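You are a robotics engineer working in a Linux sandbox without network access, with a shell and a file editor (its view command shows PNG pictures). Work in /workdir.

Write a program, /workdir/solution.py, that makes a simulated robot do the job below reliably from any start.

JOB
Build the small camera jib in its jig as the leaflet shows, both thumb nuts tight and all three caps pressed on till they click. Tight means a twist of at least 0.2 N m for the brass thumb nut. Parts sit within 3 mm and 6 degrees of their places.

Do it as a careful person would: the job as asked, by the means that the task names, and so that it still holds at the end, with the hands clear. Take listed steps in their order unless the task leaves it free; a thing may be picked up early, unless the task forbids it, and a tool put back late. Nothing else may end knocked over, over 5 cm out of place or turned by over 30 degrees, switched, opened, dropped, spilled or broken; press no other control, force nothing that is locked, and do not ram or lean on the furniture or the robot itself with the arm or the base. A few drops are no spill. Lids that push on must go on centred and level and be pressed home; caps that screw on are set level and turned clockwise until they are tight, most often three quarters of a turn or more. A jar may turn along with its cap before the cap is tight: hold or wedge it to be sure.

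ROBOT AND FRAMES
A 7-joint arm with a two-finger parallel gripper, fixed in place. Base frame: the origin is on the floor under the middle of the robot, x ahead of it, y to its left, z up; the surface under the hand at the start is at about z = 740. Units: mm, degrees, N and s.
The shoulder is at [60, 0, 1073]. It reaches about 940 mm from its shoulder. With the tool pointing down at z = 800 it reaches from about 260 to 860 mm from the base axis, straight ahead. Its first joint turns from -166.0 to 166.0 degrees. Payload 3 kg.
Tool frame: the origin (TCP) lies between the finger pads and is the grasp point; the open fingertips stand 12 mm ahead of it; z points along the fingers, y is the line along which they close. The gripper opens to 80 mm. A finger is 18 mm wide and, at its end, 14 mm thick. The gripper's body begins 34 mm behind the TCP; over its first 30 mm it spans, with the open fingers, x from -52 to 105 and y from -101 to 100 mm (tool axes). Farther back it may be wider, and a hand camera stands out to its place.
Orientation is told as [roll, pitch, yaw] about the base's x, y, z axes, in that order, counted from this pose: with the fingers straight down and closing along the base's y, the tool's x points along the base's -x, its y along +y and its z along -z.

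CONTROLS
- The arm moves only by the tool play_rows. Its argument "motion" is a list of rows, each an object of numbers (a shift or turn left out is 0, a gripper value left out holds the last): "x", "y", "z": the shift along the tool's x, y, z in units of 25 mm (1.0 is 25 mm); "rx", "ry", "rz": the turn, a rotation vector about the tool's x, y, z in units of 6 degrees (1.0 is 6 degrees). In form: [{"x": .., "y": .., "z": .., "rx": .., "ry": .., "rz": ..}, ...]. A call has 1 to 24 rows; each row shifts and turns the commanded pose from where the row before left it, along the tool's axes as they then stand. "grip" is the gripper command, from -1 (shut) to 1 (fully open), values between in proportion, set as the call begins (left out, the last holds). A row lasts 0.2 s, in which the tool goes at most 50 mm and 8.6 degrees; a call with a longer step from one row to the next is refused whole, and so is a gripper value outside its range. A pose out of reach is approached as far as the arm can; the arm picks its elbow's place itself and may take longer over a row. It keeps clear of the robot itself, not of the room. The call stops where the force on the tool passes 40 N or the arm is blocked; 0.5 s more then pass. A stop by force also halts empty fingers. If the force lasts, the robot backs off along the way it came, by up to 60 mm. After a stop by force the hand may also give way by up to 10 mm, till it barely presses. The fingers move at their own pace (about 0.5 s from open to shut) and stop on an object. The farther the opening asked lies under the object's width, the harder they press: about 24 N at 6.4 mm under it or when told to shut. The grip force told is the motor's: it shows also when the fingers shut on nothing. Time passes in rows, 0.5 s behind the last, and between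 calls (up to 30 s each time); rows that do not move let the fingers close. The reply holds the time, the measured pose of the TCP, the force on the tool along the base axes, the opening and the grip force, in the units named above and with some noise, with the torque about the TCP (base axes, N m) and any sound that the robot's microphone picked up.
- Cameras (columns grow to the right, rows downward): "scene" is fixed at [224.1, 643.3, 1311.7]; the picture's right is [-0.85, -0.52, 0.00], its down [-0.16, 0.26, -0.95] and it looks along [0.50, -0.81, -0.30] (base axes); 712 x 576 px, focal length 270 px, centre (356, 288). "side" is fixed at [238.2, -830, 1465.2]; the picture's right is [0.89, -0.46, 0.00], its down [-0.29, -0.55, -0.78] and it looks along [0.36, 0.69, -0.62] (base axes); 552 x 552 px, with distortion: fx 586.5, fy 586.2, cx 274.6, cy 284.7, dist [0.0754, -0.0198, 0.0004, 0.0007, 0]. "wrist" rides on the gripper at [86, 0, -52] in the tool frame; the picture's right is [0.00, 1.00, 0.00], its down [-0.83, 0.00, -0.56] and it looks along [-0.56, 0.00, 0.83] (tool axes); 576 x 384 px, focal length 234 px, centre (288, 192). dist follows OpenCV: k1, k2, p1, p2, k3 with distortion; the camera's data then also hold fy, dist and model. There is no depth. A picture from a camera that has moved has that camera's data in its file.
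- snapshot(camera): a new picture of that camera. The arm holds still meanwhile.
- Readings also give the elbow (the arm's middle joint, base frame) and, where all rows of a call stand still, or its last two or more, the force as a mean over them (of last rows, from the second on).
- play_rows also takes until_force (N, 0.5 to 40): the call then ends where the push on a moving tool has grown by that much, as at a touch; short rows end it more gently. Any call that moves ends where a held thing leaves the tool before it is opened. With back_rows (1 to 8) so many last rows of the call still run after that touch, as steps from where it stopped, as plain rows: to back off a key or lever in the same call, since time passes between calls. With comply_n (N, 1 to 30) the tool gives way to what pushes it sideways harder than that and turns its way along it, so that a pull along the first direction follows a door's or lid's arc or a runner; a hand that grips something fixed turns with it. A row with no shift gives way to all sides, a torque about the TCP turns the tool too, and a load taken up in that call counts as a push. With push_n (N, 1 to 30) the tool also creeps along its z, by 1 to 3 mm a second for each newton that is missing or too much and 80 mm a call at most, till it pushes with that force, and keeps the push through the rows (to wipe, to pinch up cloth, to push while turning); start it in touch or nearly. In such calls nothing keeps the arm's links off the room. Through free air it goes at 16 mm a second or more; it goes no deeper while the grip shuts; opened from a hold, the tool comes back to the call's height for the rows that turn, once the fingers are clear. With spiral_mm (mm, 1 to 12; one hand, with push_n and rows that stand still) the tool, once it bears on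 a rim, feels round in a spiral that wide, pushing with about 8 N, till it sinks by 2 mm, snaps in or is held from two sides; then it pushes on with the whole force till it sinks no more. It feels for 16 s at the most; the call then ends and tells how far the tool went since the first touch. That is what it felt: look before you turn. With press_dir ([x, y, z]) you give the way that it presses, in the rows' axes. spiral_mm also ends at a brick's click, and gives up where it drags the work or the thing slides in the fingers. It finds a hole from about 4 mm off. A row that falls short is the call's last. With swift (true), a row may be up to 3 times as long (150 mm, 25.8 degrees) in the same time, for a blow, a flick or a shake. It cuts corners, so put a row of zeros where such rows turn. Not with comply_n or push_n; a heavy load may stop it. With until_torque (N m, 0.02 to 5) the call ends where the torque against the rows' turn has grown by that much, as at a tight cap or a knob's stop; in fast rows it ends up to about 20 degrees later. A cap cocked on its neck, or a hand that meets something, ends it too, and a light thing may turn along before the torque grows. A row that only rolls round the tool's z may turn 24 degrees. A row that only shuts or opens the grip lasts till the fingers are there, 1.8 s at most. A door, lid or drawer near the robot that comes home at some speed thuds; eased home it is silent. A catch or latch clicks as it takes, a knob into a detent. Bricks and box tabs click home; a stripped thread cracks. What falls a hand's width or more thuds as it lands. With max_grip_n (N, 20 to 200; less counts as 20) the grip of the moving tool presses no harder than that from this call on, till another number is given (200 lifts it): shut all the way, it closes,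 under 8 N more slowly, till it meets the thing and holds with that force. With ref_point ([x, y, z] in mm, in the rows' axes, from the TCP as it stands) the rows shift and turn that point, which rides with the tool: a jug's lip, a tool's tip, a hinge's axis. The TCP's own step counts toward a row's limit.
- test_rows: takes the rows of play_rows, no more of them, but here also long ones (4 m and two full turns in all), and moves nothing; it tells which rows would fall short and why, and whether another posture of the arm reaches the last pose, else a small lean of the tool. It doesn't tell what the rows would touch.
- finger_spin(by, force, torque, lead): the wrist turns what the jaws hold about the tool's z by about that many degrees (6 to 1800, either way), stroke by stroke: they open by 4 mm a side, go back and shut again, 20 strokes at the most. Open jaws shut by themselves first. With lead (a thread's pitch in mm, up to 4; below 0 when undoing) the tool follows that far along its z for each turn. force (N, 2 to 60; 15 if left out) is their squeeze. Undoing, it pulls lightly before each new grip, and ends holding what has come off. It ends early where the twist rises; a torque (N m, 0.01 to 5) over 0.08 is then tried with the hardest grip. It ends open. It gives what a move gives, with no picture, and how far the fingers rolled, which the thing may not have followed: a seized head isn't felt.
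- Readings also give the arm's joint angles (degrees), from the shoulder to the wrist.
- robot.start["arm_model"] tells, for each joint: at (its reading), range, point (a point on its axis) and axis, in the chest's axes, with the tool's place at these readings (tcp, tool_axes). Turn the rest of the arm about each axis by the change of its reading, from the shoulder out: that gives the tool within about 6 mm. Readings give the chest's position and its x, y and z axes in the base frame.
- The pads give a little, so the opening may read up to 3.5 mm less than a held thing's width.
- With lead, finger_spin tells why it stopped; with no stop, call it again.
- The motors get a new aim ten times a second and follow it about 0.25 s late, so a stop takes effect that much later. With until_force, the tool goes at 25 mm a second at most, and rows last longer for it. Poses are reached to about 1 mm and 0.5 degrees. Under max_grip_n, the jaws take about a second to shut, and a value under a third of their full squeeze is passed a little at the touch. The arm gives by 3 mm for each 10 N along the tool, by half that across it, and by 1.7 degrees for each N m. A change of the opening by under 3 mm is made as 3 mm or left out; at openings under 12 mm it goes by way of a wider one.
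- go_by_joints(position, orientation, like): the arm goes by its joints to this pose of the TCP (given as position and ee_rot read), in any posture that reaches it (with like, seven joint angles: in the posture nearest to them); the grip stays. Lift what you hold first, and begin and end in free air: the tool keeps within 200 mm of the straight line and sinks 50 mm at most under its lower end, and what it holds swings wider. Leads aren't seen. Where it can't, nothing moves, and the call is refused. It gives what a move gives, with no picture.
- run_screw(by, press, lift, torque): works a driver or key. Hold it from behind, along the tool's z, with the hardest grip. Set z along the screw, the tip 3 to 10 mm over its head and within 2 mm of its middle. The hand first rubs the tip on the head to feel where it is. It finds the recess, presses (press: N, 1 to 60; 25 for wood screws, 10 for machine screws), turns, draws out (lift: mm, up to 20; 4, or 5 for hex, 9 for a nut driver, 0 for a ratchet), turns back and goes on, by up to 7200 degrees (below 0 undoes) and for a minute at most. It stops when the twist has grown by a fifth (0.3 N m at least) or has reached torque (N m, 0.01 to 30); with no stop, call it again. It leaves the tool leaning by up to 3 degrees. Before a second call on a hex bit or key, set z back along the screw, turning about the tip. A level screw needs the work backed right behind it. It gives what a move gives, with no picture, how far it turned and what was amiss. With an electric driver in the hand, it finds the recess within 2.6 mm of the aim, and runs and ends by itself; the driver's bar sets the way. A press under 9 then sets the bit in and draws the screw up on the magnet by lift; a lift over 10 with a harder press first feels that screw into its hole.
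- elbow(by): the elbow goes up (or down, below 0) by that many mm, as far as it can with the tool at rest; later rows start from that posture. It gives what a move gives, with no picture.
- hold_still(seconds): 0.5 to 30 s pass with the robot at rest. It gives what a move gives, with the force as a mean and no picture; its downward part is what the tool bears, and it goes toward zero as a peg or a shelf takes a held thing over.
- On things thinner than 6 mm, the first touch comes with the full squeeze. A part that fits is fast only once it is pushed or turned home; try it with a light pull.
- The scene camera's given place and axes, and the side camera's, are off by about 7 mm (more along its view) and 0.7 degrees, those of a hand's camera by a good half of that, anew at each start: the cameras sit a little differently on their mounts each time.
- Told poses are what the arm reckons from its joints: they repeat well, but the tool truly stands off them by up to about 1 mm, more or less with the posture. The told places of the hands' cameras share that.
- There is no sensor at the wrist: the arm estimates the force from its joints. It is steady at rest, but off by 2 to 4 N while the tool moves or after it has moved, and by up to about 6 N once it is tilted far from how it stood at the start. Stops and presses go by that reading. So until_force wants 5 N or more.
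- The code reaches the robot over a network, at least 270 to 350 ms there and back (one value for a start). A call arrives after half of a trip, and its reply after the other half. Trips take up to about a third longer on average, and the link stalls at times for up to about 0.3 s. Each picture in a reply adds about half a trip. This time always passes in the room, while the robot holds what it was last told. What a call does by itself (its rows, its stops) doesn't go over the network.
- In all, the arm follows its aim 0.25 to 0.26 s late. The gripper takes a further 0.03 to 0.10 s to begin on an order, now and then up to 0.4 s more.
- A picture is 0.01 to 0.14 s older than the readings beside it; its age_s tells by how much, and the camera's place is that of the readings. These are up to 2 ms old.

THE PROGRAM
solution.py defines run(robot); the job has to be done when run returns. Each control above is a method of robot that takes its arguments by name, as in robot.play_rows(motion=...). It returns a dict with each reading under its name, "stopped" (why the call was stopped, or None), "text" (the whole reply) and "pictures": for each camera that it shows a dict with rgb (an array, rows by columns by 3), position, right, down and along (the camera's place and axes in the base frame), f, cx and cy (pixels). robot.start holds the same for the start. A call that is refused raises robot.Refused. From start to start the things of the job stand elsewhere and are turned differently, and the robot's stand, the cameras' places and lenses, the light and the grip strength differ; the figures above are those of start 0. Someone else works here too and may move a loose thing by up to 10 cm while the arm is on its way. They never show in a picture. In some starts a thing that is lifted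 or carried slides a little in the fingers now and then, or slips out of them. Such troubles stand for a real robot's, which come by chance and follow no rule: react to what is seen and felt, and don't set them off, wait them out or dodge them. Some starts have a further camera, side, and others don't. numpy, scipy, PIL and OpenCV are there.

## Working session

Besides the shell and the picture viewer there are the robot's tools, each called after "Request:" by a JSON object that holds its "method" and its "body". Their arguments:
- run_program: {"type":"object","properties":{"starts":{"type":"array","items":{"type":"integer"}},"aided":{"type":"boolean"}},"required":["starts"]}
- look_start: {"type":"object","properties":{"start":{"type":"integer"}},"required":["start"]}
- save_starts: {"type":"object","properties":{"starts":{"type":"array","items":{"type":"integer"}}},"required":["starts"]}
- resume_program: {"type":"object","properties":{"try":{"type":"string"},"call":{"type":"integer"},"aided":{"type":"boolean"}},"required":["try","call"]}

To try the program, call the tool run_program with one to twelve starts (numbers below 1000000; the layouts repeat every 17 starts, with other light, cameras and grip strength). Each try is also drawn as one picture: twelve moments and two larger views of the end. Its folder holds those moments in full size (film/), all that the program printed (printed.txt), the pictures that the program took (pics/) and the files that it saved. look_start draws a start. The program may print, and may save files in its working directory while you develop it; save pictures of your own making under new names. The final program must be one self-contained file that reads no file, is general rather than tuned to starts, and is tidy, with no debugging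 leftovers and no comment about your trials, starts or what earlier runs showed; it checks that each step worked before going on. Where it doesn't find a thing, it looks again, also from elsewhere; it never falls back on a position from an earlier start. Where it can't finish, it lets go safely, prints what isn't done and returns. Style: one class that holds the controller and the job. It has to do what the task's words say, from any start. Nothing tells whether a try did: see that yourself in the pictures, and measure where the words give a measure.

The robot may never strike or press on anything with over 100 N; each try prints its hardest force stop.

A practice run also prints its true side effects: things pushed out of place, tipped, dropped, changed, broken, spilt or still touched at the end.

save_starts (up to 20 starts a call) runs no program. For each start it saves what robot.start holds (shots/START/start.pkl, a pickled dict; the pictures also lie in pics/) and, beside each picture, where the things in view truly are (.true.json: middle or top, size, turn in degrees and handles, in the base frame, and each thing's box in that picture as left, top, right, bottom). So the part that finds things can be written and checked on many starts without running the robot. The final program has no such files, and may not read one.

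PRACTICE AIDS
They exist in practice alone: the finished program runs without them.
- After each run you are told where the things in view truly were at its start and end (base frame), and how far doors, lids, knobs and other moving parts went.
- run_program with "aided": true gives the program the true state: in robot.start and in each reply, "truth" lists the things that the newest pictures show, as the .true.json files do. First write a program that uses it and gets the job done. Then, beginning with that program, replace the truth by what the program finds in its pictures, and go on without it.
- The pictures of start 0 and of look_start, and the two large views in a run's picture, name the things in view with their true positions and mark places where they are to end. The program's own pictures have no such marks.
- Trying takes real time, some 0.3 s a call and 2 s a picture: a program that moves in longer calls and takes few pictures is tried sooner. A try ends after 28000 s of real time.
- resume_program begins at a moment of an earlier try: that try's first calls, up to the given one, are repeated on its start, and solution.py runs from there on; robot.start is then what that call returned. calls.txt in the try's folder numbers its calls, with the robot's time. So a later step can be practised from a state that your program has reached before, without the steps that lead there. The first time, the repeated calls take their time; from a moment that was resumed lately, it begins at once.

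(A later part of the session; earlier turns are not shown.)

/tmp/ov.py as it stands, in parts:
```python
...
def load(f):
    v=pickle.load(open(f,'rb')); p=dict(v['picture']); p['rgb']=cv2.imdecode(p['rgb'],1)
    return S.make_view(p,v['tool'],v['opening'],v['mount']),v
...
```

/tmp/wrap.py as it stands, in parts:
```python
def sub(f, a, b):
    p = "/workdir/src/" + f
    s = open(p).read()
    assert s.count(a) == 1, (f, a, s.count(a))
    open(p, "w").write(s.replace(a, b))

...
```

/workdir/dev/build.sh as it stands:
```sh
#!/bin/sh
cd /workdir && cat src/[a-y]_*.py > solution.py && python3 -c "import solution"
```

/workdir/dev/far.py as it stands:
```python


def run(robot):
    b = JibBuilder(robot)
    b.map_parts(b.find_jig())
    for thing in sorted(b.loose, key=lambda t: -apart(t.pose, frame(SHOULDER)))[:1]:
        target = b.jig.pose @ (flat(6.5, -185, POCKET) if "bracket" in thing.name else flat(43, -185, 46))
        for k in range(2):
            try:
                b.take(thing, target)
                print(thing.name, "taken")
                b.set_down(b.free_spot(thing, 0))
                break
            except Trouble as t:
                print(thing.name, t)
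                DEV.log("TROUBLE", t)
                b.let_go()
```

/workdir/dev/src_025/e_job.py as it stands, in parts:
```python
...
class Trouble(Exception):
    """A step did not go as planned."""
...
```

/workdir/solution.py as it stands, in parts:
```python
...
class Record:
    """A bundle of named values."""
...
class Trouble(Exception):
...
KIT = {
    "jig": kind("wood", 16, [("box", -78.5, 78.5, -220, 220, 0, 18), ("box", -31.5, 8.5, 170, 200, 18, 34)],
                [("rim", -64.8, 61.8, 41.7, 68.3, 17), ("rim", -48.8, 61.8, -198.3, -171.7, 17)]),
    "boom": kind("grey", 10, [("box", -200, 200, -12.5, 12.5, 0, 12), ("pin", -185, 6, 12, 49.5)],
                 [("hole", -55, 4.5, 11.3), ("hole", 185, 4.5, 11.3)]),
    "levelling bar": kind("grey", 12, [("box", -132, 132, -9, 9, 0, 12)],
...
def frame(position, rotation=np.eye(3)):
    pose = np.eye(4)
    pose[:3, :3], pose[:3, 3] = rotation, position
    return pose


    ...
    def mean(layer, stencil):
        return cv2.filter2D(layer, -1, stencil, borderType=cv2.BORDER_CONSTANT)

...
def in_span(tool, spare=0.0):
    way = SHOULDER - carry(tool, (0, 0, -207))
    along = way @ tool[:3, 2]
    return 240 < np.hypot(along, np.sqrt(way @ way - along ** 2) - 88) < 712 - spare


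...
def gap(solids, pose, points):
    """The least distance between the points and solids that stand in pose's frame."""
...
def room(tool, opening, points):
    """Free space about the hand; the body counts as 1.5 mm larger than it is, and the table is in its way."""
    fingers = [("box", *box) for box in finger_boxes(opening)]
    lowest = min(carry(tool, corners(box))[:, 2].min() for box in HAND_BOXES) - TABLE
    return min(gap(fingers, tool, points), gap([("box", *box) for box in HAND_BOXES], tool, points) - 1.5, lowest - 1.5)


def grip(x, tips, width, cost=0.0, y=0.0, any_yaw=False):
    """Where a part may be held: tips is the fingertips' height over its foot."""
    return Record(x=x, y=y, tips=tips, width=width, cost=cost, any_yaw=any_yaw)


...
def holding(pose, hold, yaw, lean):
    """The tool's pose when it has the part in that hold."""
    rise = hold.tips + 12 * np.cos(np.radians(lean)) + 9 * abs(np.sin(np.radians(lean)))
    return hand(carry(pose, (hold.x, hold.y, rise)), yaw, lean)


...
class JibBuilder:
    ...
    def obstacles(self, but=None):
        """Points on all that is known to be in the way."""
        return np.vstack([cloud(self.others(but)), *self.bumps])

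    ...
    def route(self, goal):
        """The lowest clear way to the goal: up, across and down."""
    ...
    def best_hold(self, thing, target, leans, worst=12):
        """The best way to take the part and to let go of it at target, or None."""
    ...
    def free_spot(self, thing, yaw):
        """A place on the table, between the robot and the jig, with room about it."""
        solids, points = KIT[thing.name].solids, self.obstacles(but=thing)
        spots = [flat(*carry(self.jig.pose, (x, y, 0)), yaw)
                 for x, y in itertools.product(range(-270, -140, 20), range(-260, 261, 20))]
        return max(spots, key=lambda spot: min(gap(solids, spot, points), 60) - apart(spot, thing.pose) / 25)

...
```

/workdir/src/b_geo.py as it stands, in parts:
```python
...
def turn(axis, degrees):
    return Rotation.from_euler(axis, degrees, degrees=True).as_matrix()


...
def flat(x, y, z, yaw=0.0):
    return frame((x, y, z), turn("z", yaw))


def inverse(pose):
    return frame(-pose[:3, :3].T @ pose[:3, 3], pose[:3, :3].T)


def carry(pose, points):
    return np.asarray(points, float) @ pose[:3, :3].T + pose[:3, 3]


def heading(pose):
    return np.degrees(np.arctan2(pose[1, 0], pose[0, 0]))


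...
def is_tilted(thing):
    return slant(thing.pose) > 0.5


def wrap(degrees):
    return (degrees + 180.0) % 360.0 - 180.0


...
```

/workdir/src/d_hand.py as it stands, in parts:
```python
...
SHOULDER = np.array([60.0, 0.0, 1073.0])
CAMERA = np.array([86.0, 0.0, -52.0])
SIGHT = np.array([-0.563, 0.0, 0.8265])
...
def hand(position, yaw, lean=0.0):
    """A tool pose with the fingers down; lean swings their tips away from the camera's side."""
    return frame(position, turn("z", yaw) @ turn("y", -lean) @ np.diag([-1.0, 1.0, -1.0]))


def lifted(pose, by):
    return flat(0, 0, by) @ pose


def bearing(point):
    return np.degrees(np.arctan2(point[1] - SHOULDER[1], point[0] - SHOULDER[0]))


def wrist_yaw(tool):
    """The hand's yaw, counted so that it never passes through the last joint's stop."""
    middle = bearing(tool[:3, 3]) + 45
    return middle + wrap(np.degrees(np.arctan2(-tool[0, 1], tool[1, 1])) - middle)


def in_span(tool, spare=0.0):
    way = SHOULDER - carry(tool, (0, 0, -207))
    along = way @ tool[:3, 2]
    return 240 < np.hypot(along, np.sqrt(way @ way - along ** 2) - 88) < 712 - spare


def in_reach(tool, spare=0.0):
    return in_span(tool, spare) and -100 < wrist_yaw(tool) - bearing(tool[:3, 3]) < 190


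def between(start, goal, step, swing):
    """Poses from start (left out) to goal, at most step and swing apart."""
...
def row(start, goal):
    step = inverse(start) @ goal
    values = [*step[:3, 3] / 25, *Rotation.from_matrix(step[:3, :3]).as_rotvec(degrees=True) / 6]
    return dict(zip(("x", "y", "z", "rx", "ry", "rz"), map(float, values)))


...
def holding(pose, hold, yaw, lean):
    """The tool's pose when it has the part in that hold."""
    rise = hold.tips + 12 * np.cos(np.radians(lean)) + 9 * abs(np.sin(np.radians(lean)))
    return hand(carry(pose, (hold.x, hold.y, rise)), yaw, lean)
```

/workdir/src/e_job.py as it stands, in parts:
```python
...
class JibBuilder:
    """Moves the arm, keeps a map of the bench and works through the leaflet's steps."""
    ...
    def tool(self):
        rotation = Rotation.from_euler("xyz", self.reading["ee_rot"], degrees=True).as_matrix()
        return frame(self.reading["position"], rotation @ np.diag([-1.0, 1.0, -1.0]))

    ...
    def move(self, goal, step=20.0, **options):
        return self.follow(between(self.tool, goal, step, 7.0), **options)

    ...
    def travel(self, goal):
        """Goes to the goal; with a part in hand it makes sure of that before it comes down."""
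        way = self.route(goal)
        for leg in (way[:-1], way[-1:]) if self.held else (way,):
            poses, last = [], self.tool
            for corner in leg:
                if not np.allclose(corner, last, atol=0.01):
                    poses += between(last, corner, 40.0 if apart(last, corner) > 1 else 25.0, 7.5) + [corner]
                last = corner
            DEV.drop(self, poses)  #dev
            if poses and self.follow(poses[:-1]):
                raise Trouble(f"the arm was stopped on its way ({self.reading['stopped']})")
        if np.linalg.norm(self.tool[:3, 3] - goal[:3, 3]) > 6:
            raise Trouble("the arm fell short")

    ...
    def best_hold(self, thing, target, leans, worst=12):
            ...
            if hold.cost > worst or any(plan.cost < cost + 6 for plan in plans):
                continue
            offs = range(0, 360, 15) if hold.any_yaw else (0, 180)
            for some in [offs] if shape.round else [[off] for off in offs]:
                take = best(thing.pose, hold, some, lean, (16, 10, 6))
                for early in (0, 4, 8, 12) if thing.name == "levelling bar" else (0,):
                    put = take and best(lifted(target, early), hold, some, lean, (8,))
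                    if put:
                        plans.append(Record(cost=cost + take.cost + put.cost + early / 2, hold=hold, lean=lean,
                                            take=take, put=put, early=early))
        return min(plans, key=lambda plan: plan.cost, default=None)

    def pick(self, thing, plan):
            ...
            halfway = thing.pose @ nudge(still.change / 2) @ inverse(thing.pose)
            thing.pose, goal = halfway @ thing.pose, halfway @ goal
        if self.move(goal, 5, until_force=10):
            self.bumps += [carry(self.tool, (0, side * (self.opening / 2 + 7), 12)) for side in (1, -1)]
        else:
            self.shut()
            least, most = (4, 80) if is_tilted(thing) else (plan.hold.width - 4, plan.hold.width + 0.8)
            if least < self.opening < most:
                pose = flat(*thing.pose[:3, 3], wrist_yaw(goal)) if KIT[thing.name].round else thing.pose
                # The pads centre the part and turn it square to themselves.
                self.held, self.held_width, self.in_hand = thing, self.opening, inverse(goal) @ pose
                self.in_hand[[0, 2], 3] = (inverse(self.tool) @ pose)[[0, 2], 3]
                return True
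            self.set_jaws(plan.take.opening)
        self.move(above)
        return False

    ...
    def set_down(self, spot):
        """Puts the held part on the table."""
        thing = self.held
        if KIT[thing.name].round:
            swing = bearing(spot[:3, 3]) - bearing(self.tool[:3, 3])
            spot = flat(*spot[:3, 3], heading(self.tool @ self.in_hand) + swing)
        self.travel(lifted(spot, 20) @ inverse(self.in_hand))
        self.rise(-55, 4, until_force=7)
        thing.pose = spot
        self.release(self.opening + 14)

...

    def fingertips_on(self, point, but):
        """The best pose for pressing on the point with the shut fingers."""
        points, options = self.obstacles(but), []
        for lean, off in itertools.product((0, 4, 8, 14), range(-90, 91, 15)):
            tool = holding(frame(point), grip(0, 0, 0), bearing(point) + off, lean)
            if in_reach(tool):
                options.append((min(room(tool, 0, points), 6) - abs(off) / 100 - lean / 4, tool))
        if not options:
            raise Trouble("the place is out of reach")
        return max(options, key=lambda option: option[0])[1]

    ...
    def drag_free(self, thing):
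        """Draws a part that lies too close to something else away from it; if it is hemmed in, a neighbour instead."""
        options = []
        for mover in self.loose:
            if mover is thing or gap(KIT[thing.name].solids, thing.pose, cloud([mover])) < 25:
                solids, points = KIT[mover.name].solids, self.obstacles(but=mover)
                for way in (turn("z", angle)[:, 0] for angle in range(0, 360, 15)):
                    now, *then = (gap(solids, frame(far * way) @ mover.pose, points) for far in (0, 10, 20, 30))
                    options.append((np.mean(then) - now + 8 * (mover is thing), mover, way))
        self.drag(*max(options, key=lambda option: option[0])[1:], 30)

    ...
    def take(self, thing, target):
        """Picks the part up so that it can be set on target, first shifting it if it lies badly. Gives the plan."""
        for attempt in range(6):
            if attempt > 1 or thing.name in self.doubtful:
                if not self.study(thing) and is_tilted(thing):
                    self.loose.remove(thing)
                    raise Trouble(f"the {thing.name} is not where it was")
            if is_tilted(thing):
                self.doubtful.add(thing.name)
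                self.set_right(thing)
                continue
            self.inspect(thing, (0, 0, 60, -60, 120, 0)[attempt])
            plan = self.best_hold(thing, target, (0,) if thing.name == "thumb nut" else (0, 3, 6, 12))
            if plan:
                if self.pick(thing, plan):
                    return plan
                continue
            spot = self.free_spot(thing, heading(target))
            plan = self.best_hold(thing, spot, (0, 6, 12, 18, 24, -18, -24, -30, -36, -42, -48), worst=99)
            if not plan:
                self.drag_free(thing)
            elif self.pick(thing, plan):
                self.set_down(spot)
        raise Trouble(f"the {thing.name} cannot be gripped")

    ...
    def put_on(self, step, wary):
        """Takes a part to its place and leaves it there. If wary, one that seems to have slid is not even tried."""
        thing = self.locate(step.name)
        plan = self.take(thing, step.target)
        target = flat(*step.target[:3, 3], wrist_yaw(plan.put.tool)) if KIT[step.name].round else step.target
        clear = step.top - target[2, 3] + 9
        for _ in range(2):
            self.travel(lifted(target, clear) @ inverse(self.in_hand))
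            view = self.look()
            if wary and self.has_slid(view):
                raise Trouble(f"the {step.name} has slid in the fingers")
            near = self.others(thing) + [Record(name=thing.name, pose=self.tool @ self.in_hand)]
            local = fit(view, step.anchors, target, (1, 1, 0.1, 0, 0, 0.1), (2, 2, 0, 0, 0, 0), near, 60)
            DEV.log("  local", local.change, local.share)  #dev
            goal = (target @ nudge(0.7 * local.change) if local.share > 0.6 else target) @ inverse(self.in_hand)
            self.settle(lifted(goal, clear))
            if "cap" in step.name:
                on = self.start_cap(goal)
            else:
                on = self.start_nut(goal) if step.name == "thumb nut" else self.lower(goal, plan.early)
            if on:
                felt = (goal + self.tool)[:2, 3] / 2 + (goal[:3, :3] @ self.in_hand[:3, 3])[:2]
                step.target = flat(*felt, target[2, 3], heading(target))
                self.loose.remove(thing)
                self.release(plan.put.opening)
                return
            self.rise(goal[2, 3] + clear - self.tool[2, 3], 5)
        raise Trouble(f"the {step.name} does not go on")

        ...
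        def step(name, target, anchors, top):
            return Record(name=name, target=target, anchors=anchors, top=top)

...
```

```bash
cd /workdir; sed -n 856,872p runs/039_start201/log.txt | cut -c1-200; PYTHONPATH=$PYTHONPATH:dev python3 - <<'E'
from solution import *
import glob,json
for lean in (0,-24,-36,-42,-48,-54,-60,-66):
  out=[]
  for tips in (3.5,8,14.5,22):
    r=700
    while True:
        t=holding(frame((60+r,0,740)),grip(0,tips,20),180,lean)
        if not in_span(t): break
        r+=0.5
    out.append((tips,r,round(room(t,36,np.zeros((1,3))),1)))
  print(lean,out)
rs={}
for k in range(1000,1017):
    seen={}
    for f in glob.glob(f'shots/{k}/**/*.true.json',recursive=True):
        d=json.load(open(f))
        d=d if isinstance(d,list) else d.get('things',d)
        for t in d:
            c=t.get('centre') or t.get('middle')
            if c: seen[(t['name'],round(c[0]),round(c[1]))]=np.hypot(c[0]-60,c[1])
    for (n,x,y),r in seen.items(): rs.setdefault(n,[]).append((round(r),k%17,x,y))
for n,v in rs.items(): print(n,len(v),sorted(v)[::-1][:6])
E
```

```text
[836]     >  [680.1, -508.1, 847.5] [0.1, -13.5, -4.8] F [0.0, 1.4, 0.7] T [-0.3, 0.03, 0.07] w 79.8 0.0  
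[837]     >  [717.5, -541.4, 816.3] [-0.1, -24.0, -39.3] F [1.4, 1.8, 0.0] T [-0.41, 0.08, 0.12] w 79.8 0.1  
[838]   seen pin cap [ 740.96 -561.06  740.  ] 0.0 0.78 was [ 740.95 -561.64  740.  ]
[838]   pick pin cap 0 3.5 lean -48 yaw 135.0 open 36 early 0 left None cost 41.91
[839]     >  [658.1, -492.9, 816.0] [0.1, 31.5, 94.9] F [1.9, 4.0, -0.5] T [-0.41, 0.19, 0.11] w 79.8 0.0  
[840]     >  [741.1, -562.0, 784.8] [-0.6, 47.9, 134.3] F [2.1, 3.0, 0.0] T [-0.56, -0.01, -0.18] w 79.8 0.0  
[841]     > grip=-0.1 [740.9, -561.7, 783.2] [-0.6, 47.8, 134.3] F [2.0, 3.6, -0.4] T [-0.52, -0.06, -0.1] w 35.8 0.0  
[842]     >  [740.9, -560.7, 783.3] [-0.2, 48.3, 135.1] F [0.7, 2.2, 0.8] T [-0.38, -0.12, -0.02] w 35.8 0.1  
[843]     >  [740.8, -561.5, 782.8] [0.4, 47.9, 135.0] F [0.2, 2.5, 1.9] T [-0.29, -0.04, 0.0] w 35.8 0.0  
[844]   still [ 0.03 -0.35  0.    0.    0.   -0.  ] 0.94
[845]     > until_force=10 [741.4, -560.9, 758.6] [0.1, 48.0, 135.1] F [2.2, 1.8, -0.2] T [-0.28, 0.15, -0.03] w 35.8 0.0  
[846]     > grip=-1 [741.3, -561.0, 758.3] [0.1, 47.9, 135.1] F [2.4, 1.9, -0.6] T [-0.31, 0.12, -0.05] w 18.8 43.2  
[847]     >  [600.0, -389.3, 816.1] [-0.1, 48.2, 138.7] F [0.5, 2.7, -0.6] T [-0.41, -0.23, -0.02] w 18.8 43.0  
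[848]     >  [601.0, -390.1, 778.3] [-0.2, 48.1, 138.6] F [2.5, 0.4, -0.4] T [-0.29, 0.06, -0.01] w 18.8 42.9  
[849]     > until_force=7 [600.8, -390.9, 758.0] [-0.2, 48.0, 138.7] F [2.3, 0.8, 1.1] T [-0.29, 0.05, 0.0] w 18.8 42.9 STOP row 7: force 
[850]     > grip=-0.18 [600.8, -390.9, 757.9] [-0.2, 48.0, 138.7] F [2.6, 0.7, 0.1] T [-0.29, 0.07, 0.02] w 32.8 0.1  
[851]     >  [601.2, -390.6, 798.3] [-0.2, 48.0, 138.7] F [1.9, 2.7, -0.8] T [-0.43, -0.1, -0.13] w 32.8 0.0  
0 [(3.5, 791.5, np.float64(48.0)), (8, 792.5, np.float64(52.5)), (14.5, 793.5, np.float64(59.0)), (22, 794.5, np.float64(66.5))]
-24 [(3.5, 858.5, np.float64(36.6)), (8, 859.5, np.float64(41.1)), (14.5, 860.5, np.float64(47.6)), (22, 862.5, np.float64(55.1))]
-36 [(3.5, 877.0, np.float64(22.8)), (8, 878.0, np.float64(27.3)), (14.5, 880.0, np.float64(33.8)), (22, 882.0, np.float64(41.3))]
-42 [(3.5, 881.5, np.float64(15.6)), (8, 883.0, np.float64(20.1)), (14.5, 885.0, np.float64(26.6)), (22, 887.0, np.float64(34.1))]
-48 [(3.5, 882.5, np.float64(8.2)), (8, 884.5, np.float64(12.7)), (14.5, 886.5, np.float64(19.2)), (22, 889.0, np.float64(26.7))]
-54 [(3.5, 880.5, np.float64(0.7)), (8, 882.0, np.float64(5.2)), (14.5, 884.5, np.float64(11.7)), (22, 887.5, np.float64(19.2))]
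-60 [(3.5, 874.5, np.float64(-6.7)), (8, 876.5, np.float64(-2.2)), (14.5, 879.0, np.float64(4.3)), (22, 882.5, np.float64(11.8))]
-66 [(3.5, 865.0, np.float64(-14.1)), (8, 867.0, np.float64(-9.6)), (14.5, 870.0, np.float64(-3.1)), (22, 873.5, np.float64(4.4))]
mast bracket 17 [(822, 9, 867, 155), (812, 14, 867, 90), (795, 1, 838, 165), (787, 3, 831, 156), (776, 2, 818, 165), (758, 0, 795, 184)]
camera bracket 17 [(900, 13, 848, -434), (898, 5, 843, -440), (893, 2, 820, -469), (885, 4, 888, -312), (871, 7, 807, -448), (862, 11, 801, -440)]
spacer 68 [(852, 16, 742, -510), (814, 4, 695, -509), (800, 7, 715, -459), (798, 15, 684, -497), (797, 5, 747, -404), (794, 1, 692, -481)]
jib boom 17 [(521, 10, 563, -135), (515, 7, 561, -120), (513, 11, 568, -74), (513, 5, 570, -58), (513, 1, 535, -193), (505, 6, 541, -155)]
leveling bar 17 [(615, 9, 650, -173), (614, 11, 655, -150), (614, 5, 649, -174), (608, 16, 653, -136), (607, 2, 633, -200), (604, 8, 655, -103)]
large counterweight 17 [(603, 8, 646, 142), (588, 12, 633, 130), (580, 11, 637, 54), (566, 7, 604, 157), (557, 2, 592, 165), (555, 13, 599, 132)]
small counterweight 17 [(666, 7, 652, 305), (638, 3, 686, 125), (625, 2, 665, 155), (593, 0, 594, 259), (589, 6, 632, 140), (585, 16, 582, 263)]
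brass thumb nut 34 [(853, 2, 878, 241), (852, 13, 873, 255), (842, 1, 861, 261), (829, 12, 858, 225), (827, 6, 849, 247), (825, 9, 844, 258)]
pin cap 34 [(881, 14, 739, -562), (872, 6, 797, -466), (872, 5, 757, -524), (862, 9, 717, -558), (855, 12, 774, -470), (853, 1, 738, -518)]
post cap 17 [(735, 10, 764, 212), (718, 1, 743, 223), (711, 15, 739, 212), (696, 2, 748, 107), (693, 0, 703, 258), (690, 14, 717, 212)]
```

```bash
cd /workdir; cp -r src dev/src_039; python3 - <<'E'
exec(open('/tmp/wrap.py').read().split('sub("b_geo.py"')[0])
sub("d_hand.py",'''def in_span(tool, spare=0.0):
    way = SHOULDER - carry(tool, (0, 0, -207))
    along = way @ tool[:3, 2]
    return 240 < np.hypot(along, np.sqrt(way @ way - along ** 2) - 88) < 712 - spare
''','''def in_span(tool, spare=0.0):
    """Whether the wrist lies within the arm's span and need not bend back farther than it can."""
    way = carry(tool, (0, 0, -207)) - SHOULDER
    along = way @ tool[:3, 2]
    across = np.sqrt(way @ way - along ** 2) - 88
    span = np.hypot(along, across)
    if not 240 < span < 712 - spare:
        return False
    forearm = np.arccos((FOREARM ** 2 + span ** 2 - UPPER_ARM ** 2) / (2 * FOREARM * span))
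    return np.degrees(np.arctan2(across, along) - forearm) > spare - 17
''')
sub("d_hand.py",'''CAMERA = np''','''UPPER_ARM, FOREARM = 326.6, 392.8
CAMERA = np''')
sub("d_hand.py",'''    """The tool's pose when it has the part in that hold."""
    rise = hold.tips + 12 * np.cos(np.radians(lean)) + 9 * abs(np.sin(np.radians(lean)))
    return hand(carry(pose, (hold.x, hold.y, rise)), yaw, lean)''','''    """The tool's pose when it has the part in that hold. Leaning far, it stands back: the pads reach out ahead."""
    rise = hold.tips + 12 * np.cos(np.radians(lean)) + 9 * abs(np.sin(np.radians(lean)))
    back = (lean - np.clip(lean, -24, 24)) / 4 * turn("z", yaw)[:, 0]
    return hand(carry(pose, (hold.x, hold.y, rise)) - back, yaw, lean)''')
sub("e_job.py",'''                raise Trouble(f"the arm was stopped on its way ({self.reading['stopped']})")
        if np.linalg.norm(self.tool[:3, 3] - goal[:3, 3]) > 6:
            raise Trouble("the arm fell short")''','''                raise Trouble(f"the arm was stopped on its way ({self.reading['stopped']})")
            if np.linalg.norm(self.tool[:3, 3] - last[:3, 3]) > 6:
                raise Trouble("the arm fell short")''')
sub("e_job.py",'''                    if put:
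                        plans.append(Record(cost=cost + take.cost + put.cost + early / 2, hold=hold, lean=lean,
                                            take=take, put=put, early=early))''','''                    if put:
                        end = flat(*target[:3, 3], wrist_yaw(put.tool)) if shape.round else target
                        plans.append(Record(cost=cost + take.cost + put.cost + early / 2, hold=hold, lean=lean,
                                            take=take, put=put, early=early, end=end))''')
sub("e_job.py",'''                pose = flat(*thing.pose[:3, 3], wrist_yaw(goal)) if KIT[thing.name].round else thing.pose
                # The pads centre the part and turn it square to themselves.
                self.held, self.held_width, self.in_hand = thing, self.opening, inverse(goal) @ pose
                self.in_hand[[0, 2], 3] = (inverse(self.tool) @ pose)[[0, 2], 3]''','''                if KIT[thing.name].round and not is_tilted(thing):
                    thing.pose = flat(*thing.pose[:3, 3], wrist_yaw(goal))
                # The pads centre the part and turn it square to themselves.
                self.held, self.held_width, self.in_hand = thing, self.opening, inverse(goal) @ thing.pose
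                self.in_hand[[0, 2], 3] = (inverse(self.tool) @ thing.pose)[[0, 2], 3]''')
sub("e_job.py",'''        thing = self.held
        if KIT[thing.name].round:
            swing = bearing(spot[:3, 3]) - bearing(self.tool[:3, 3])
            spot = flat(*spot[:3, 3], heading(self.tool @ self.in_hand) + swing)
        self.travel(lifted(spot, 20) @ inverse(self.in_hand))
        self.rise(-55, 4, until_force=7)
        thing.pose = spot
''','''        self.travel(lifted(spot, 20) @ inverse(self.in_hand))
        self.rise(-55, 4, until_force=7)
        self.held.pose = spot
''')
sub("e_job.py",'''                self.set_down(spot)
        raise''','''                self.set_down(plan.end)
        raise''')
sub("e_job.py",'''        target = flat(*step.target[:3, 3], wrist_yaw(plan.put.tool)) if KIT[step.name].round else step.target
        clear = step.top - target[2, 3] + 9''','''        target, clear = plan.end, step.top - plan.end[2, 3] + 9''')
sub("e_job.py",'''        for lean, off in itertools.product((0, 4, 8, 14), range(-90, 91, 15)):''','''        for lean, off in [*itertools.product((0, 4, 8, 14), range(-90, 91, 15)), (24, 0), (-36, 180), (-45, 180)]:''')
sub("e_job.py",'''- abs(off) / 100 - lean / 4, tool))''','''- abs(off) / 100 - abs(lean) / 4, tool))''')
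sub("e_job.py",'''options.append((np.mean(then) - now + 8 * (mover is thing), mover, way))''','''options.append((np.mean(then) - now + 8 * (mover is thing) - way[0], mover, way))''')
E
cat > dev/reach.py <<'E'


def run(robot):
    b = JibBuilder(robot)
    rng = np.random.default_rng(1)
    b.move(hand((640, -130, 880), -12))
    bad = good = 0
    while good + bad < 260:
        pos = (rng.uniform(450, 900), rng.uniform(-570, 300), rng.uniform(756, 830))
        lean = rng.choice([0, 12, 24, -18, -30, -42, -48, -52])
        goal = hand(pos, bearing(pos) + rng.uniform(-100, 190), lean)
        if not in_reach(goal):
            continue
        up = lifted(goal, 60)
        poses = between(b.tool, up, 200, 15) + [goal]
        if not all(in_span(p, -4) for p in poses):
            continue
        r = robot.test_rows(motion=[row(a, c) for a, c in zip([b.tool] + poses, poses)])
        t = r["text"]
        if good + bad == 0:
            print(t)
        if "short by" in t:
            bad += 1
            print(np.round(pos), round(wrist_yaw(goal) - bearing(pos)), lean, len(poses), t[:230].replace("\n", " "))
        else:
            good += 1
    print(good, bad)
E
cat src/[a-y]_*.py dev/reach.py > solution.py; python3 - <<'E'
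import sys; sys.path.insert(0,'/workdir')
from solution import *
for lean in (-48,-36,24):
    t=holding(frame((800,0,740)),grip(0,3.5,20),180 if lean<0 else 0,lean); print(lean,t[:3,3],t[:3,2])
print(in_span(hand((601,-390,778),138.7,-48)), in_span(hand((601,-390,815),138.7,-48),-4),in_span(hand((501,-390,758),133,-48),-4))
E
```

```text
-48 [794.     0.   758.22] [ 0.74 -0.   -0.67]
-36 [797.    0.  758.5] [ 0.59 -0.   -0.81]
24 [800.     0.   758.12] [ 0.41  0.   -0.91]
False False False
```

Request:
{"method": "run_program", "body": {"starts": [201], "aided": true}}

```text
start 201: the program ran to its end; ended at 100 s after 261 calls; force stops 0; side effects: none; picture: runs/040_start201/film.png
truly, at the start (base frame, mm): mast bracket middle [867.0, 90.0, 761.0], turned -119.0 degrees; camera bracket middle [749.0, -408.0, 763.0], turned -80.0 degrees; spacer middle [581.0, -354.0, 744.0], turned -82.0 degrees; spacer middle [647.0, -323.0, 744.0], turned -61.0 degrees; spacer middle [645.0, -370.0, 744.0], turned -74.0 degrees; spacer middle [667.0, -482.0, 744.0], turned -120.0 degrees; jib boom middle [522.0, -128.0, 765.0], turned -76.0 degrees; leveling bar middle [633.0, -54.0, 746.0], turned -91.0 degrees; large counterweight middle [595.0, 137.0, 747.0], turned -89.0 degrees; small counterweight middle [501.0, 148.0, 746.0], turned -69.0 degrees; brass thumb nut middle [851.0, 226.0, 748.0], turned -105.0 degrees; pin cap middle [739.0, -562.0, 747.0], turned -117.0 degrees; brass thumb nut middle [718.0, 157.0, 748.0], turned -116.0 degrees; pin cap middle [615.0, -540.0, 747.0], turned -110.0 degrees; post cap middle [717.0, 212.0, 748.0], turned -92.0 degrees
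truly, at the end (base frame, mm): mast bracket middle [867.0, 90.0, 761.0], turned -119.0 degrees; camera bracket middle [749.0, -408.0, 763.0], turned -80.0 degrees; spacer middle [581.0, -354.0, 744.0], turned -82.0 degrees; spacer middle [647.0, -323.0, 744.0], turned -61.0 degrees; spacer middle [645.0, -370.0, 744.0], turned -74.0 degrees; spacer middle [667.0, -482.0, 744.0], turned -120.0 degrees; jib boom middle [522.0, -128.0, 765.0], turned -76.0 degrees; leveling bar middle [633.0, -54.0, 746.0], turned -91.0 degrees; large counterweight middle [595.0, 137.0, 747.0], turned -89.0 degrees; small counterweight middle [501.0, 148.0, 746.0], turned -69.0 degrees; brass thumb nut middle [851.0, 226.0, 748.0], turned -105.0 degrees; pin cap middle [739.0, -562.0, 747.0], turned -117.0 degrees; brass thumb nut middle [718.0, 157.0, 748.0], turned -116.0 degrees; pin cap middle [615.0, -540.0, 747.0], turned -110.0 degrees; post cap middle [717.0, 212.0, 748.0], turned -92.0 degrees; leaflet middle [994.0, -224.0, 873.0], turned -101.0 degrees
every row is in reach
260 0
```

```bash
cd /workdir; dev/build.sh; cat > dev/planfar.py <<'E'
import sys, pickle, glob, importlib, time
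from solution import *
import solution
class R: start=dict(position=[600,-130,900],ee_rot=[0,0,0],grip_width=80)
def at(b,pose,w=80):
    b.reading=dict(position=pose[:3,3],ee_rot=Rotation.from_matrix(pose[:3,:3]@np.diag([-1.,1,-1])).as_euler("xyz",degrees=True),grip_width=w)
rng=np.random.default_rng(int(sys.argv[1]))
res={}
for k in range(int(sys.argv[2])):
    b=JibBuilder(R)
    b.jig=Record(name="jig",pose=flat(750,-130,740))
    b.fixed=[b.jig,Record(name="leaflet",pose=flat(913,-150,740,rng.uniform(-12,12)))]
    b.loose=[Record(name="boom",pose=flat(rng.uniform(510,570),rng.uniform(-190,-60),740,-90+rng.uniform(-15,15))),
             Record(name="levelling bar",pose=flat(640,rng.uniform(-200,-50),740,-90))]
    name=["camera bracket","camera bracket","pin cap","mast bracket","thumb nut"][k%5]
    while True:
        r=rng.uniform(800,905 if "bracket" in name else 888); a=rng.uniform(-40,-22) if name in("camera bracket","pin cap") else rng.uniform(8,20)
        pose=flat(60+r*np.cos(np.radians(a)),r*np.sin(np.radians(a)),740,rng.uniform(-40,40) if k%2 else rng.uniform(-180,180))
        if gap(KIT[name].solids,pose,b.obstacles())>12: break
    thing=Record(name=name,pose=pose); b.loose.append(thing)
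    target=b.jig.pose@{"camera bracket":flat(6.5,-185,12),"mast bracket":flat(-1.5,55,12),"pin cap":flat(43,-185,46),"thumb nut":flat(43,55,46)}[name]
    plan=b.best_hold(thing,target,(0,) if name=="thumb nut" else (0,3,6,12))
    out="direct"
    if not plan:
        plan=b.shift_plan(thing,target) if hasattr(b,"shift_plan") else b.best_hold(thing,b.free_spot(thing,0),(0, 6, 12, 18, 24, -18, -24, -30, -36, -42, -48),worst=99)
        out="shift" if plan else "NONE"
    if plan:
        try:
            at(b,hand((700,-400,860),-35,10))
            b.route(lifted(plan.take.tool,30))
            at(b,plan.take.tool,plan.hold.width)
            b.held=thing
            if KIT[name].round: thing.pose=flat(*thing.pose[:3,3],wrist_yaw(plan.take.tool))
            b.in_hand=inverse(plan.take.tool)@thing.pose
            b.route(lifted(plan.put.tool,20))
        except Trouble as t:
            out+=" NOROUTE"+("2" if b.held else "1")
    res.setdefault((name,out),[]).append(round(r))
    if "NO" in out: print(name,out,round(r),round(a),round(heading(pose)),plan and (plan.hold.x,plan.lean,round(wrist_yaw(plan.take.tool)),round(wrist_yaw(plan.put.tool)),plan.put.tool[:2,3]),flush=True)
for k,v in sorted(res.items()): print(k,len(v),min(v),max(v))
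E
(PYTHONPATH=$PYTHONPATH:dev:. timeout 550 python3 dev/planfar.py 1 100 > /tmp/p1.txt & PYTHONPATH=$PYTHONPATH:dev:. timeout 550 python3 dev/planfar.py 2 100 > /tmp/p2.txt; wait); cat /tmp/p1.txt /tmp/p2.txt
```

```text
pin cap NONE 885 -27 15 None
mast bracket NONE 902 16 70 None
camera bracket NONE 879 -32 -105 None
camera bracket NONE 882 -35 149 None
mast bracket NONE 904 17 132 None
pin cap NONE 882 -24 77 None
('camera bracket', 'NONE') 2 879 882
('camera bracket', 'direct') 12 801 857
('camera bracket', 'shift') 26 828 902
('mast bracket', 'NONE') 2 902 904
('mast bracket', 'direct') 7 810 837
('mast bracket', 'shift') 11 838 901
('pin cap', 'NONE') 2 882 885
('pin cap', 'direct') 5 802 823
('pin cap', 'shift') 13 833 882
('thumb nut', 'shift') 20 806 887
camera bracket NONE 901 -40 104 None
pin cap NONE 883 -29 -27 None
mast bracket NONE 895 11 -26 None
camera bracket NONE 881 -40 -179 None
pin cap NONE 881 -28 -25 None
mast bracket NONE 903 19 -102 None
('camera bracket', 'NONE') 2 881 901
('camera bracket', 'direct') 15 801 845
('camera bracket', 'shift') 23 815 905
('mast bracket', 'NONE') 2 895 903
('mast bracket', 'direct') 6 806 847
('mast bracket', 'shift') 12 834 896
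('pin cap', 'NONE') 2 881 883
('pin cap', 'direct') 5 813 823
('pin cap', 'shift') 13 830 881
('thumb nut', 'shift') 20 805 887
```

```bash
cd /workdir; python3 - <<'E'
exec(open('/tmp/wrap.py').read().split('sub("b_geo.py"')[0])
sub("e_job.py",'''            spot = self.free_spot(thing, heading(target))
            plan = self.best_hold(thing, spot, (0, 6, 12, 18, 24, -18, -24, -30, -36, -42, -48), worst=99)
            if not plan:''','''            plan = self.shift_plan(thing, target)
            if not plan:''')
sub("e_job.py",'''    def fingertips_on(self''','''    def shift_plan(self, thing, target):
        """The best way to bring a part that lies badly to a free place, turned like target if it can be; or None."""
        leans = (0, 6, 12, 18, 24, -18, -24, -30, -36, -42, -48)
        for off in (0, 45, -45, 90, -90):
            if plan := self.best_hold(thing, self.free_spot(thing, heading(target) + off), leans, worst=99):
                return plan
        return None

    def fingertips_on(self''')
E
dev/build.sh; (PYTHONPATH=$PYTHONPATH:dev:. timeout 550 python3 dev/planfar.py 1 100 > /tmp/p1.txt & PYTHONPATH=$PYTHONPATH:dev:. timeout 550 python3 dev/planfar.py 2 100 > /tmp/p2.txt; wait); cat /tmp/p1.txt /tmp/p2.txt
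```

```text
pin cap NONE 885 -27 15 None
mast bracket NONE 902 16 70 None
camera bracket NONE 882 -35 149 None
mast bracket NONE 904 17 132 None
pin cap NONE 882 -24 77 None
('camera bracket', 'NONE') 1 882 882
('camera bracket', 'direct') 12 801 857
('camera bracket', 'shift') 27 828 902
('mast bracket', 'NONE') 2 902 904
('mast bracket', 'direct') 7 810 837
('mast bracket', 'shift') 11 838 901
('pin cap', 'NONE') 2 882 885
('pin cap', 'direct') 5 802 823
('pin cap', 'shift') 13 833 882
('thumb nut', 'shift') 20 806 887
camera bracket NONE 901 -40 104 None
pin cap NONE 883 -29 -27 None
pin cap NONE 881 -28 -25 None
mast bracket NONE 903 19 -102 None
('camera bracket', 'NONE') 1 901 901
('camera bracket', 'direct') 15 801 845
('camera bracket', 'shift') 24 815 905
('mast bracket', 'NONE') 1 903 903
('mast bracket', 'direct') 6 806 847
('mast bracket', 'shift') 13 834 896
('pin cap', 'NONE') 2 881 883
('pin cap', 'direct') 5 813 823
('pin cap', 'shift') 13 830 881
('thumb nut', 'shift') 20 805 887
```

```bash
cd /workdir; sed -i 's/\[:1\]:/[:2]:/' dev/far.py; cat src/[a-y]_*.py dev/far.py > solution.py; python3 -c "print([(s,s%17) for s in (201,206,208,209,210,200,203,205)])"
```

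```text
[(201, 14), (206, 2), (208, 4), (209, 5), (210, 6), (200, 13), (203, 16), (205, 1)]
```

Request:
{"method": "run_program", "body": {"starts": [201,206,208,209,210,200], "aided": true}}

```text
start 201: the program crashed; ended at 547 s after 271 calls; force stops 0; side effects: none; picture: runs/041_start201/film.png
truly, at the start (base frame, mm): mast bracket middle [867.0, 90.0, 761.0], turned -119.0 degrees; camera bracket middle [749.0, -408.0, 763.0], turned -80.0 degrees; spacer middle [581.0, -354.0, 744.0], turned -82.0 degrees; spacer middle [647.0, -323.0, 744.0], turned -61.0 degrees; spacer middle [645.0, -370.0, 744.0], turned -74.0 degrees; spacer middle [667.0, -482.0, 744.0], turned -120.0 degrees; jib boom middle [522.0, -128.0, 765.0], turned -76.0 degrees; leveling bar middle [633.0, -54.0, 746.0], turned -91.0 degrees; large counterweight middle [595.0, 137.0, 747.0], turned -89.0 degrees; small counterweight middle [501.0, 148.0, 746.0], turned -69.0 degrees; brass thumb nut middle [851.0, 226.0, 748.0], turned -105.0 degrees; pin cap middle [739.0, -562.0, 747.0], turned -117.0 degrees; brass thumb nut middle [718.0, 157.0, 748.0], turned -116.0 degrees; pin cap middle [615.0, -540.0, 747.0], turned -110.0 degrees; post cap middle [717.0, 212.0, 748.0], turned -92.0 degrees
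truly, at the end (base frame, mm): mast bracket middle [867.0, 90.0, 761.0], turned -119.0 degrees; camera bracket middle [749.0, -408.0, 763.0], turned -80.0 degrees; spacer middle [581.0, -354.0, 744.0], turned -82.0 degrees; spacer middle [647.0, -323.0, 744.0], turned -61.0 degrees; spacer middle [645.0, -370.0, 744.0], turned -74.0 degrees; spacer middle [667.0, -482.0, 744.0], turned -120.0 degrees; jib boom middle [522.0, -128.0, 765.0], turned -76.0 degrees; leveling bar middle [633.0, -54.0, 746.0], turned -91.0 degrees; large counterweight middle [595.0, 137.0, 747.0], turned -89.0 degrees; small counterweight middle [501.0, 148.0, 746.0], turned -69.0 degrees; brass thumb nut middle [561.0, 61.0, 748.0], turned -123.0 degrees; pin cap middle [500.0, -389.0, 747.0], turned 123.0 degrees; brass thumb nut middle [718.0, 157.0, 748.0], turned -116.0 degrees; pin cap middle [615.0, -540.0, 747.0], turned -110.0 degrees; post cap middle [717.0, 212.0, 748.0], turned -92.0 degrees
pin cap taken
thumb nut the thumb nut slipped out of the fingers
Traceback (most recent call last):
  File "solution.py", line 1636, in run
    b.take(thing, target)
    ~~~~~~^^^^^^^^^^^^^^^
  File "solution.py", line 1286, in take
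    self.set_down(plan.end)
    ~~~~~~~~~~~~~^^^^^^^^^^
  File "solution.py", line 1146, in set_down
    self.travel(lifted(spot, 20) @ inverse(self.in_hand))
    ~~~~~~~~~~~^^^^^^^^^^^^^^^^^^^^^^^^^^^^^^^^^^^^^^^^^^
  File "solution.py", line 923, in travel
    if poses and self.follow(poses[:-1]):
                 ~~~~~~~~~~~^^^^^^^^^^^^
  File "solution.py", line 852, in follow
    if self.play([row(a, b) for a, b in zip([self.tool] + part, part)], **options):
       ~~~~~~~~~^^^^^^^^^^^^^^^^^^^^^^^^^^^^^^^^^^^^^^^^^^^^^^^^^^^^^^^^^^^^^^^^^^
  File "solution.py", line 841, in play
    self.loose.remove(thing)
    ~~~~~~~~~~~~~~~~~^^^^^^^
ValueError: list.remove(x): x not in list

start 206: the program ran to its end; ended at 641 s after 317 calls; force stops 0; side effects: none; picture: runs/041_start206/film.png
truly, at the start (base frame, mm): mast bracket middle [818.0, 165.0, 761.0], turned -95.0 degrees; camera bracket middle [820.0, -468.0, 763.0], turned -106.0 degrees; spacer middle [497.0, -327.0, 744.0], turned -80.0 degrees; spacer middle [487.0, -424.0, 744.0], turned -96.0 degrees; spacer middle [606.0, -381.0, 744.0], turned -125.0 degrees; spacer middle [557.0, -385.0, 744.0], turned -93.0 degrees; jib boom middle [541.0, -98.0, 765.0], turned -79.0 degrees; leveling bar middle [633.0, -200.0, 746.0], turned -95.0 degrees; large counterweight middle [592.0, 166.0, 747.0], turned -86.0 degrees; small counterweight middle [665.0, 155.0, 746.0], turned -99.0 degrees; brass thumb nut middle [740.0, 223.0, 748.0], turned -98.0 degrees; pin cap middle [528.0, -512.0, 747.0], turned -129.0 degrees; brass thumb nut middle [877.0, 242.0, 748.0], turned -69.0 degrees; pin cap middle [733.0, -429.0, 747.0], turned -97.0 degrees; post cap middle [748.0,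 107.0, 748.0], turned -73.0 degrees
truly, at the end (base frame, mm): mast bracket middle [818.0, 165.0, 761.0], turned -95.0 degrees; camera bracket middle [481.0, -287.0, 763.0], turned -90.0 degrees; spacer middle [497.0, -327.0, 744.0], turned -80.0 degrees; spacer middle [487.0, -424.0, 744.0], turned -96.0 degrees; spacer middle [606.0, -381.0, 744.0], turned -125.0 degrees; spacer middle [557.0, -385.0, 744.0], turned -93.0 degrees; jib boom middle [541.0, -98.0, 765.0], turned -79.0 degrees; leveling bar middle [633.0, -200.0, 746.0], turned -95.0 degrees; large counterweight middle [592.0, 166.0, 747.0], turned -86.0 degrees; small counterweight middle [665.0, 155.0, 746.0], turned -99.0 degrees; brass thumb nut middle [740.0, 223.0, 748.0], turned -98.0 degrees; pin cap middle [528.0, -512.0, 747.0], turned -129.0 degrees; brass thumb nut middle [600.0, 49.0, 748.0], turned -78.0 degrees; pin cap middle [733.0, -429.0, 747.0], turned -97.0 degrees; post cap middle [748.0, 107.0, 748.0], turned -73.0 degrees; leaflet middle [982.0, -175.0, 873.0], turned -77.0 degrees
camera bracket the camera bracket slipped out of the fingers
camera bracket taken
thumb nut the thumb nut cannot be gripped
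thumb nut the thumb nut cannot be gripped

start 208: the program ran to its end; ended at 427 s after 213 calls; force stops 2, the hardest at 40 N; side effects: none; picture: runs/041_start208/film.png
truly, at the start (base frame, mm): mast bracket middle [768.0, 141.0, 761.0], turned -116.0 degrees; camera bracket middle [888.0, -312.0, 763.0], turned -107.0 degrees; spacer middle [612.0, -296.0, 744.0], turned -76.0 degrees; spacer middle [696.0, -508.0, 744.0], turned -67.0 degrees; spacer middle [593.0, -364.0, 744.0], turned -84.0 degrees; spacer middle [631.0, -453.0, 744.0], turned -78.0 degrees; jib boom middle [521.0, -147.0, 765.0], turned -98.0 degrees; leveling bar middle [608.0, -65.0, 746.0], turned -97.0 degrees; large counterweight middle [587.0, 145.0, 747.0], turned -110.0 degrees; small counterweight middle [508.0, 105.0, 746.0], turned -83.0 degrees; brass thumb nut middle [738.0, 269.0, 748.0], turned -112.0 degrees; pin cap middle [680.0, -558.0, 747.0], turned -60.0 degrees; brass thumb nut middle [793.0, 248.0, 748.0], turned -96.0 degrees; pin cap middle [691.0, -394.0, 747.0], turned -92.0 degrees; post cap middle [662.0, 224.0, 748.0], turned -110.0 degrees
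truly, at the end (base frame, mm): mast bracket middle [768.0, 141.0, 761.0], turned -116.0 degrees; camera bracket middle [484.0, -412.0, 763.0], turned -88.0 degrees; spacer middle [612.0, -296.0, 744.0], turned -76.0 degrees; spacer middle [696.0, -508.0, 744.0], turned -67.0 degrees; spacer middle [593.0, -364.0, 744.0], turned -84.0 degrees; spacer middle [631.0, -453.0, 744.0], turned -78.0 degrees; jib boom middle [521.0, -147.0, 765.0], turned -98.0 degrees; leveling bar middle [608.0, -65.0, 746.0], turned -97.0 degrees; large counterweight middle [587.0, 145.0, 747.0], turned -110.0 degrees; small counterweight middle [508.0, 105.0, 746.0], turned -83.0 degrees; brass thumb nut middle [738.0, 269.0, 748.0], turned -112.0 degrees; pin cap middle [575.0, -417.0, 747.0], turned -175.0 degrees; brass thumb nut middle [793.0, 248.0, 748.0], turned -96.0 degrees; pin cap middle [691.0, -394.0, 747.0], turned -92.0 degrees; post cap middle [662.0, 224.0, 748.0], turned -110.0 degrees
camera bracket taken
camera bracket the camera bracket slipped out of the fingers
camera bracket taken
pin cap the arm was stopped on its way (stopped in row 1: the force on the tool passed its limit at 40 N (the readings are from after the stop); the commanded pose is now the measured one)
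pin cap the arm was stopped on its way (stopped in row 1: the force on the tool passed its limit at 40 N (the readings are from after the stop); the commanded pose is now the measured one)

start 209: the program ran to its end; ended at 191 s after 90 calls; force stops 0; side effects: none; picture: runs/041_start209/film.png
truly, at the start (base frame, mm): mast bracket middle [703.0, 137.0, 761.0], turned -126.0 degrees; camera bracket middle [843.0, -439.0, 763.0], turned -75.0 degrees; spacer middle [529.0, -335.0, 744.0], turned -67.0 degrees; spacer middle [594.0, -486.0, 744.0], turned -60.0 degrees; spacer middle [747.0, -404.0, 744.0], turned -86.0 degrees; spacer middle [648.0, -455.0, 744.0], turned -78.0 degrees; jib boom middle [570.0, -58.0, 765.0], turned -96.0 degrees; leveling bar middle [649.0, -174.0, 746.0], turned -87.0 degrees; large counterweight middle [485.0, 37.0, 747.0], turned -65.0 degrees; small counterweight middle [547.0, 265.0, 746.0], turned -79.0 degrees; brass thumb nut middle [743.0, 218.0, 748.0], turned -66.0 degrees; pin cap middle [540.0, -447.0, 747.0], turned -111.0 degrees; brass thumb nut middle [831.0, 270.0, 748.0], turned -75.0 degrees; pin cap middle [757.0, -524.0, 747.0], turned -90.0 degrees; post cap middle [553.0, 188.0, 748.0], turned -71.0 degrees
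truly, at the end (base frame, mm): mast bracket middle [703.0, 137.0, 761.0], turned -126.0 degrees; camera bracket middle [539.0, -408.0, 763.0], turned -90.0 degrees; spacer middle [529.0, -335.0, 744.0], turned -67.0 degrees; spacer middle [594.0, -486.0, 744.0], turned -60.0 degrees; spacer middle [747.0, -404.0, 744.0], turned -86.0 degrees; spacer middle [648.0, -455.0, 744.0], turned -78.0 degrees; jib boom middle [570.0, -58.0, 765.0], turned -96.0 degrees; leveling bar middle [649.0, -174.0, 746.0], turned -87.0 degrees; large counterweight middle [485.0, 37.0, 747.0], turned -65.0 degrees; small counterweight middle [547.0, 265.0, 746.0], turned -79.0 degrees; brass thumb nut middle [743.0, 218.0, 748.0], turned -66.0 degrees; pin cap middle [540.0, -447.0, 747.0], turned -111.0 degrees; brass thumb nut middle [831.0, 270.0, 748.0], turned -75.0 degrees; pin cap middle [480.0, -129.0, 747.0], turned 150.0 degrees; post cap middle [553.0, 188.0, 748.0], turned -71.0 degrees
camera bracket taken
pin cap taken

start 210: the program ran to its end; ended at 215 s after 102 calls; force stops 0; side effects: none; picture: runs/041_start210/film.png
truly, at the start (base frame, mm): mast bracket middle [741.0, 157.0, 761.0], turned -78.0 degrees; camera bracket middle [729.0, -403.0, 763.0], turned -96.0 degrees; spacer middle [587.0, -388.0, 744.0], turned -97.0 degrees; spacer middle [498.0, -424.0, 744.0], turned -70.0 degrees; spacer middle [642.0, -405.0, 744.0], turned -78.0 degrees; spacer middle [613.0, -447.0, 744.0], turned -109.0 degrees; jib boom middle [541.0, -155.0, 765.0], turned -76.0 degrees; leveling bar middle [651.0, -108.0, 746.0], turned -94.0 degrees; large counterweight middle [534.0, 119.0, 747.0], turned -90.0 degrees; small counterweight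 middle [632.0, 140.0, 746.0], turned -91.0 degrees; brass thumb nut middle [849.0, 247.0, 748.0], turned -115.0 degrees; pin cap middle [685.0, -468.0, 747.0], turned -106.0 degrees; brass thumb nut middle [739.0, 272.0, 748.0], turned -114.0 degrees; pin cap middle [797.0, -466.0, 747.0], turned -90.0 degrees; post cap middle [668.0, 238.0, 748.0], turned -68.0 degrees
truly, at the end (base frame, mm): mast bracket middle [741.0, 157.0, 761.0], turned -78.0 degrees; camera bracket middle [729.0, -403.0, 763.0], turned -96.0 degrees; spacer middle [587.0, -388.0, 744.0], turned -97.0 degrees; spacer middle [498.0, -424.0, 744.0], turned -70.0 degrees; spacer middle [642.0, -405.0, 744.0], turned -78.0 degrees; spacer middle [613.0, -447.0, 744.0], turned -109.0 degrees; jib boom middle [541.0, -155.0, 765.0], turned -76.0 degrees; leveling bar middle [651.0, -108.0, 746.0], turned -94.0 degrees; large counterweight middle [534.0, 119.0, 747.0], turned -90.0 degrees; small counterweight middle [632.0, 140.0, 746.0], turned -91.0 degrees; brass thumb nut middle [580.0, 30.0, 748.0], turned -100.0 degrees; pin cap middle [685.0, -468.0, 747.0], turned -106.0 degrees; brass thumb nut middle [739.0, 272.0, 748.0], turned -114.0 degrees; pin cap middle [810.0, -489.0, 747.0], turned -90.0 degrees; post cap middle [668.0, 238.0, 748.0], turned -68.0 degrees
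pin cap the place is out of reach
pin cap the place is out of reach
thumb nut taken

start 200: the program ran to its end; ended at 385 s after 191 calls; force stops 0; side effects: none; picture: runs/041_start200/film.png
truly, at the start (base frame, mm): mast bracket middle [768.0, 133.0, 761.0], turned -89.0 degrees; camera bracket middle [848.0, -434.0, 763.0], turned -71.0 degrees; spacer middle [552.0, -405.0, 744.0], turned -104.0 degrees; spacer middle [544.0, -459.0, 744.0], turned -89.0 degrees; spacer middle [628.0, -347.0, 744.0], turned -93.0 degrees; spacer middle [616.0, -398.0, 744.0], turned -94.0 degrees; jib boom middle [539.0, -132.0, 765.0], turned -103.0 degrees; leveling bar middle [637.0, -104.0, 746.0], turned -87.0 degrees; large counterweight middle [599.0, 132.0, 747.0], turned -70.0 degrees; small counterweight middle [475.0, 185.0, 746.0], turned -61.0 degrees; brass thumb nut middle [749.0, 280.0, 748.0], turned -58.0 degrees; pin cap middle [638.0, -537.0, 747.0], turned -62.0 degrees; brass thumb nut middle [873.0, 255.0, 748.0], turned -65.0 degrees; pin cap middle [708.0, -469.0, 747.0], turned -79.0 degrees; post cap middle [684.0, 207.0, 748.0], turned -56.0 degrees
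truly, at the end (base frame, mm): mast bracket middle [768.0, 133.0, 761.0], turned -89.0 degrees; camera bracket middle [481.0, 75.0, 763.0], turned -90.0 degrees; spacer middle [552.0, -405.0, 744.0], turned -104.0 degrees; spacer middle [544.0, -459.0, 744.0], turned -89.0 degrees; spacer middle [628.0, -347.0, 744.0], turned -93.0 degrees; spacer middle [616.0, -398.0, 744.0], turned -94.0 degrees; jib boom middle [539.0, -132.0, 765.0], turned -103.0 degrees; leveling bar middle [637.0, -104.0, 746.0], turned -87.0 degrees; large counterweight middle [599.0, 132.0, 747.0], turned -70.0 degrees; small counterweight middle [475.0, 185.0, 746.0], turned -61.0 degrees; brass thumb nut middle [749.0, 280.0, 748.0], turned -58.0 degrees; pin cap middle [638.0, -537.0, 747.0], turned -62.0 degrees; brass thumb nut middle [480.0, -11.0, 748.0], turned -28.0 degrees; pin cap middle [708.0, -469.0, 747.0], turned -79.0 degrees; post cap middle [684.0, 207.0, 748.0], turned -56.0 degrees
camera bracket taken
thumb nut the thumb nut slipped out of the fingers
thumb nut the thumb nut cannot be gripped
```

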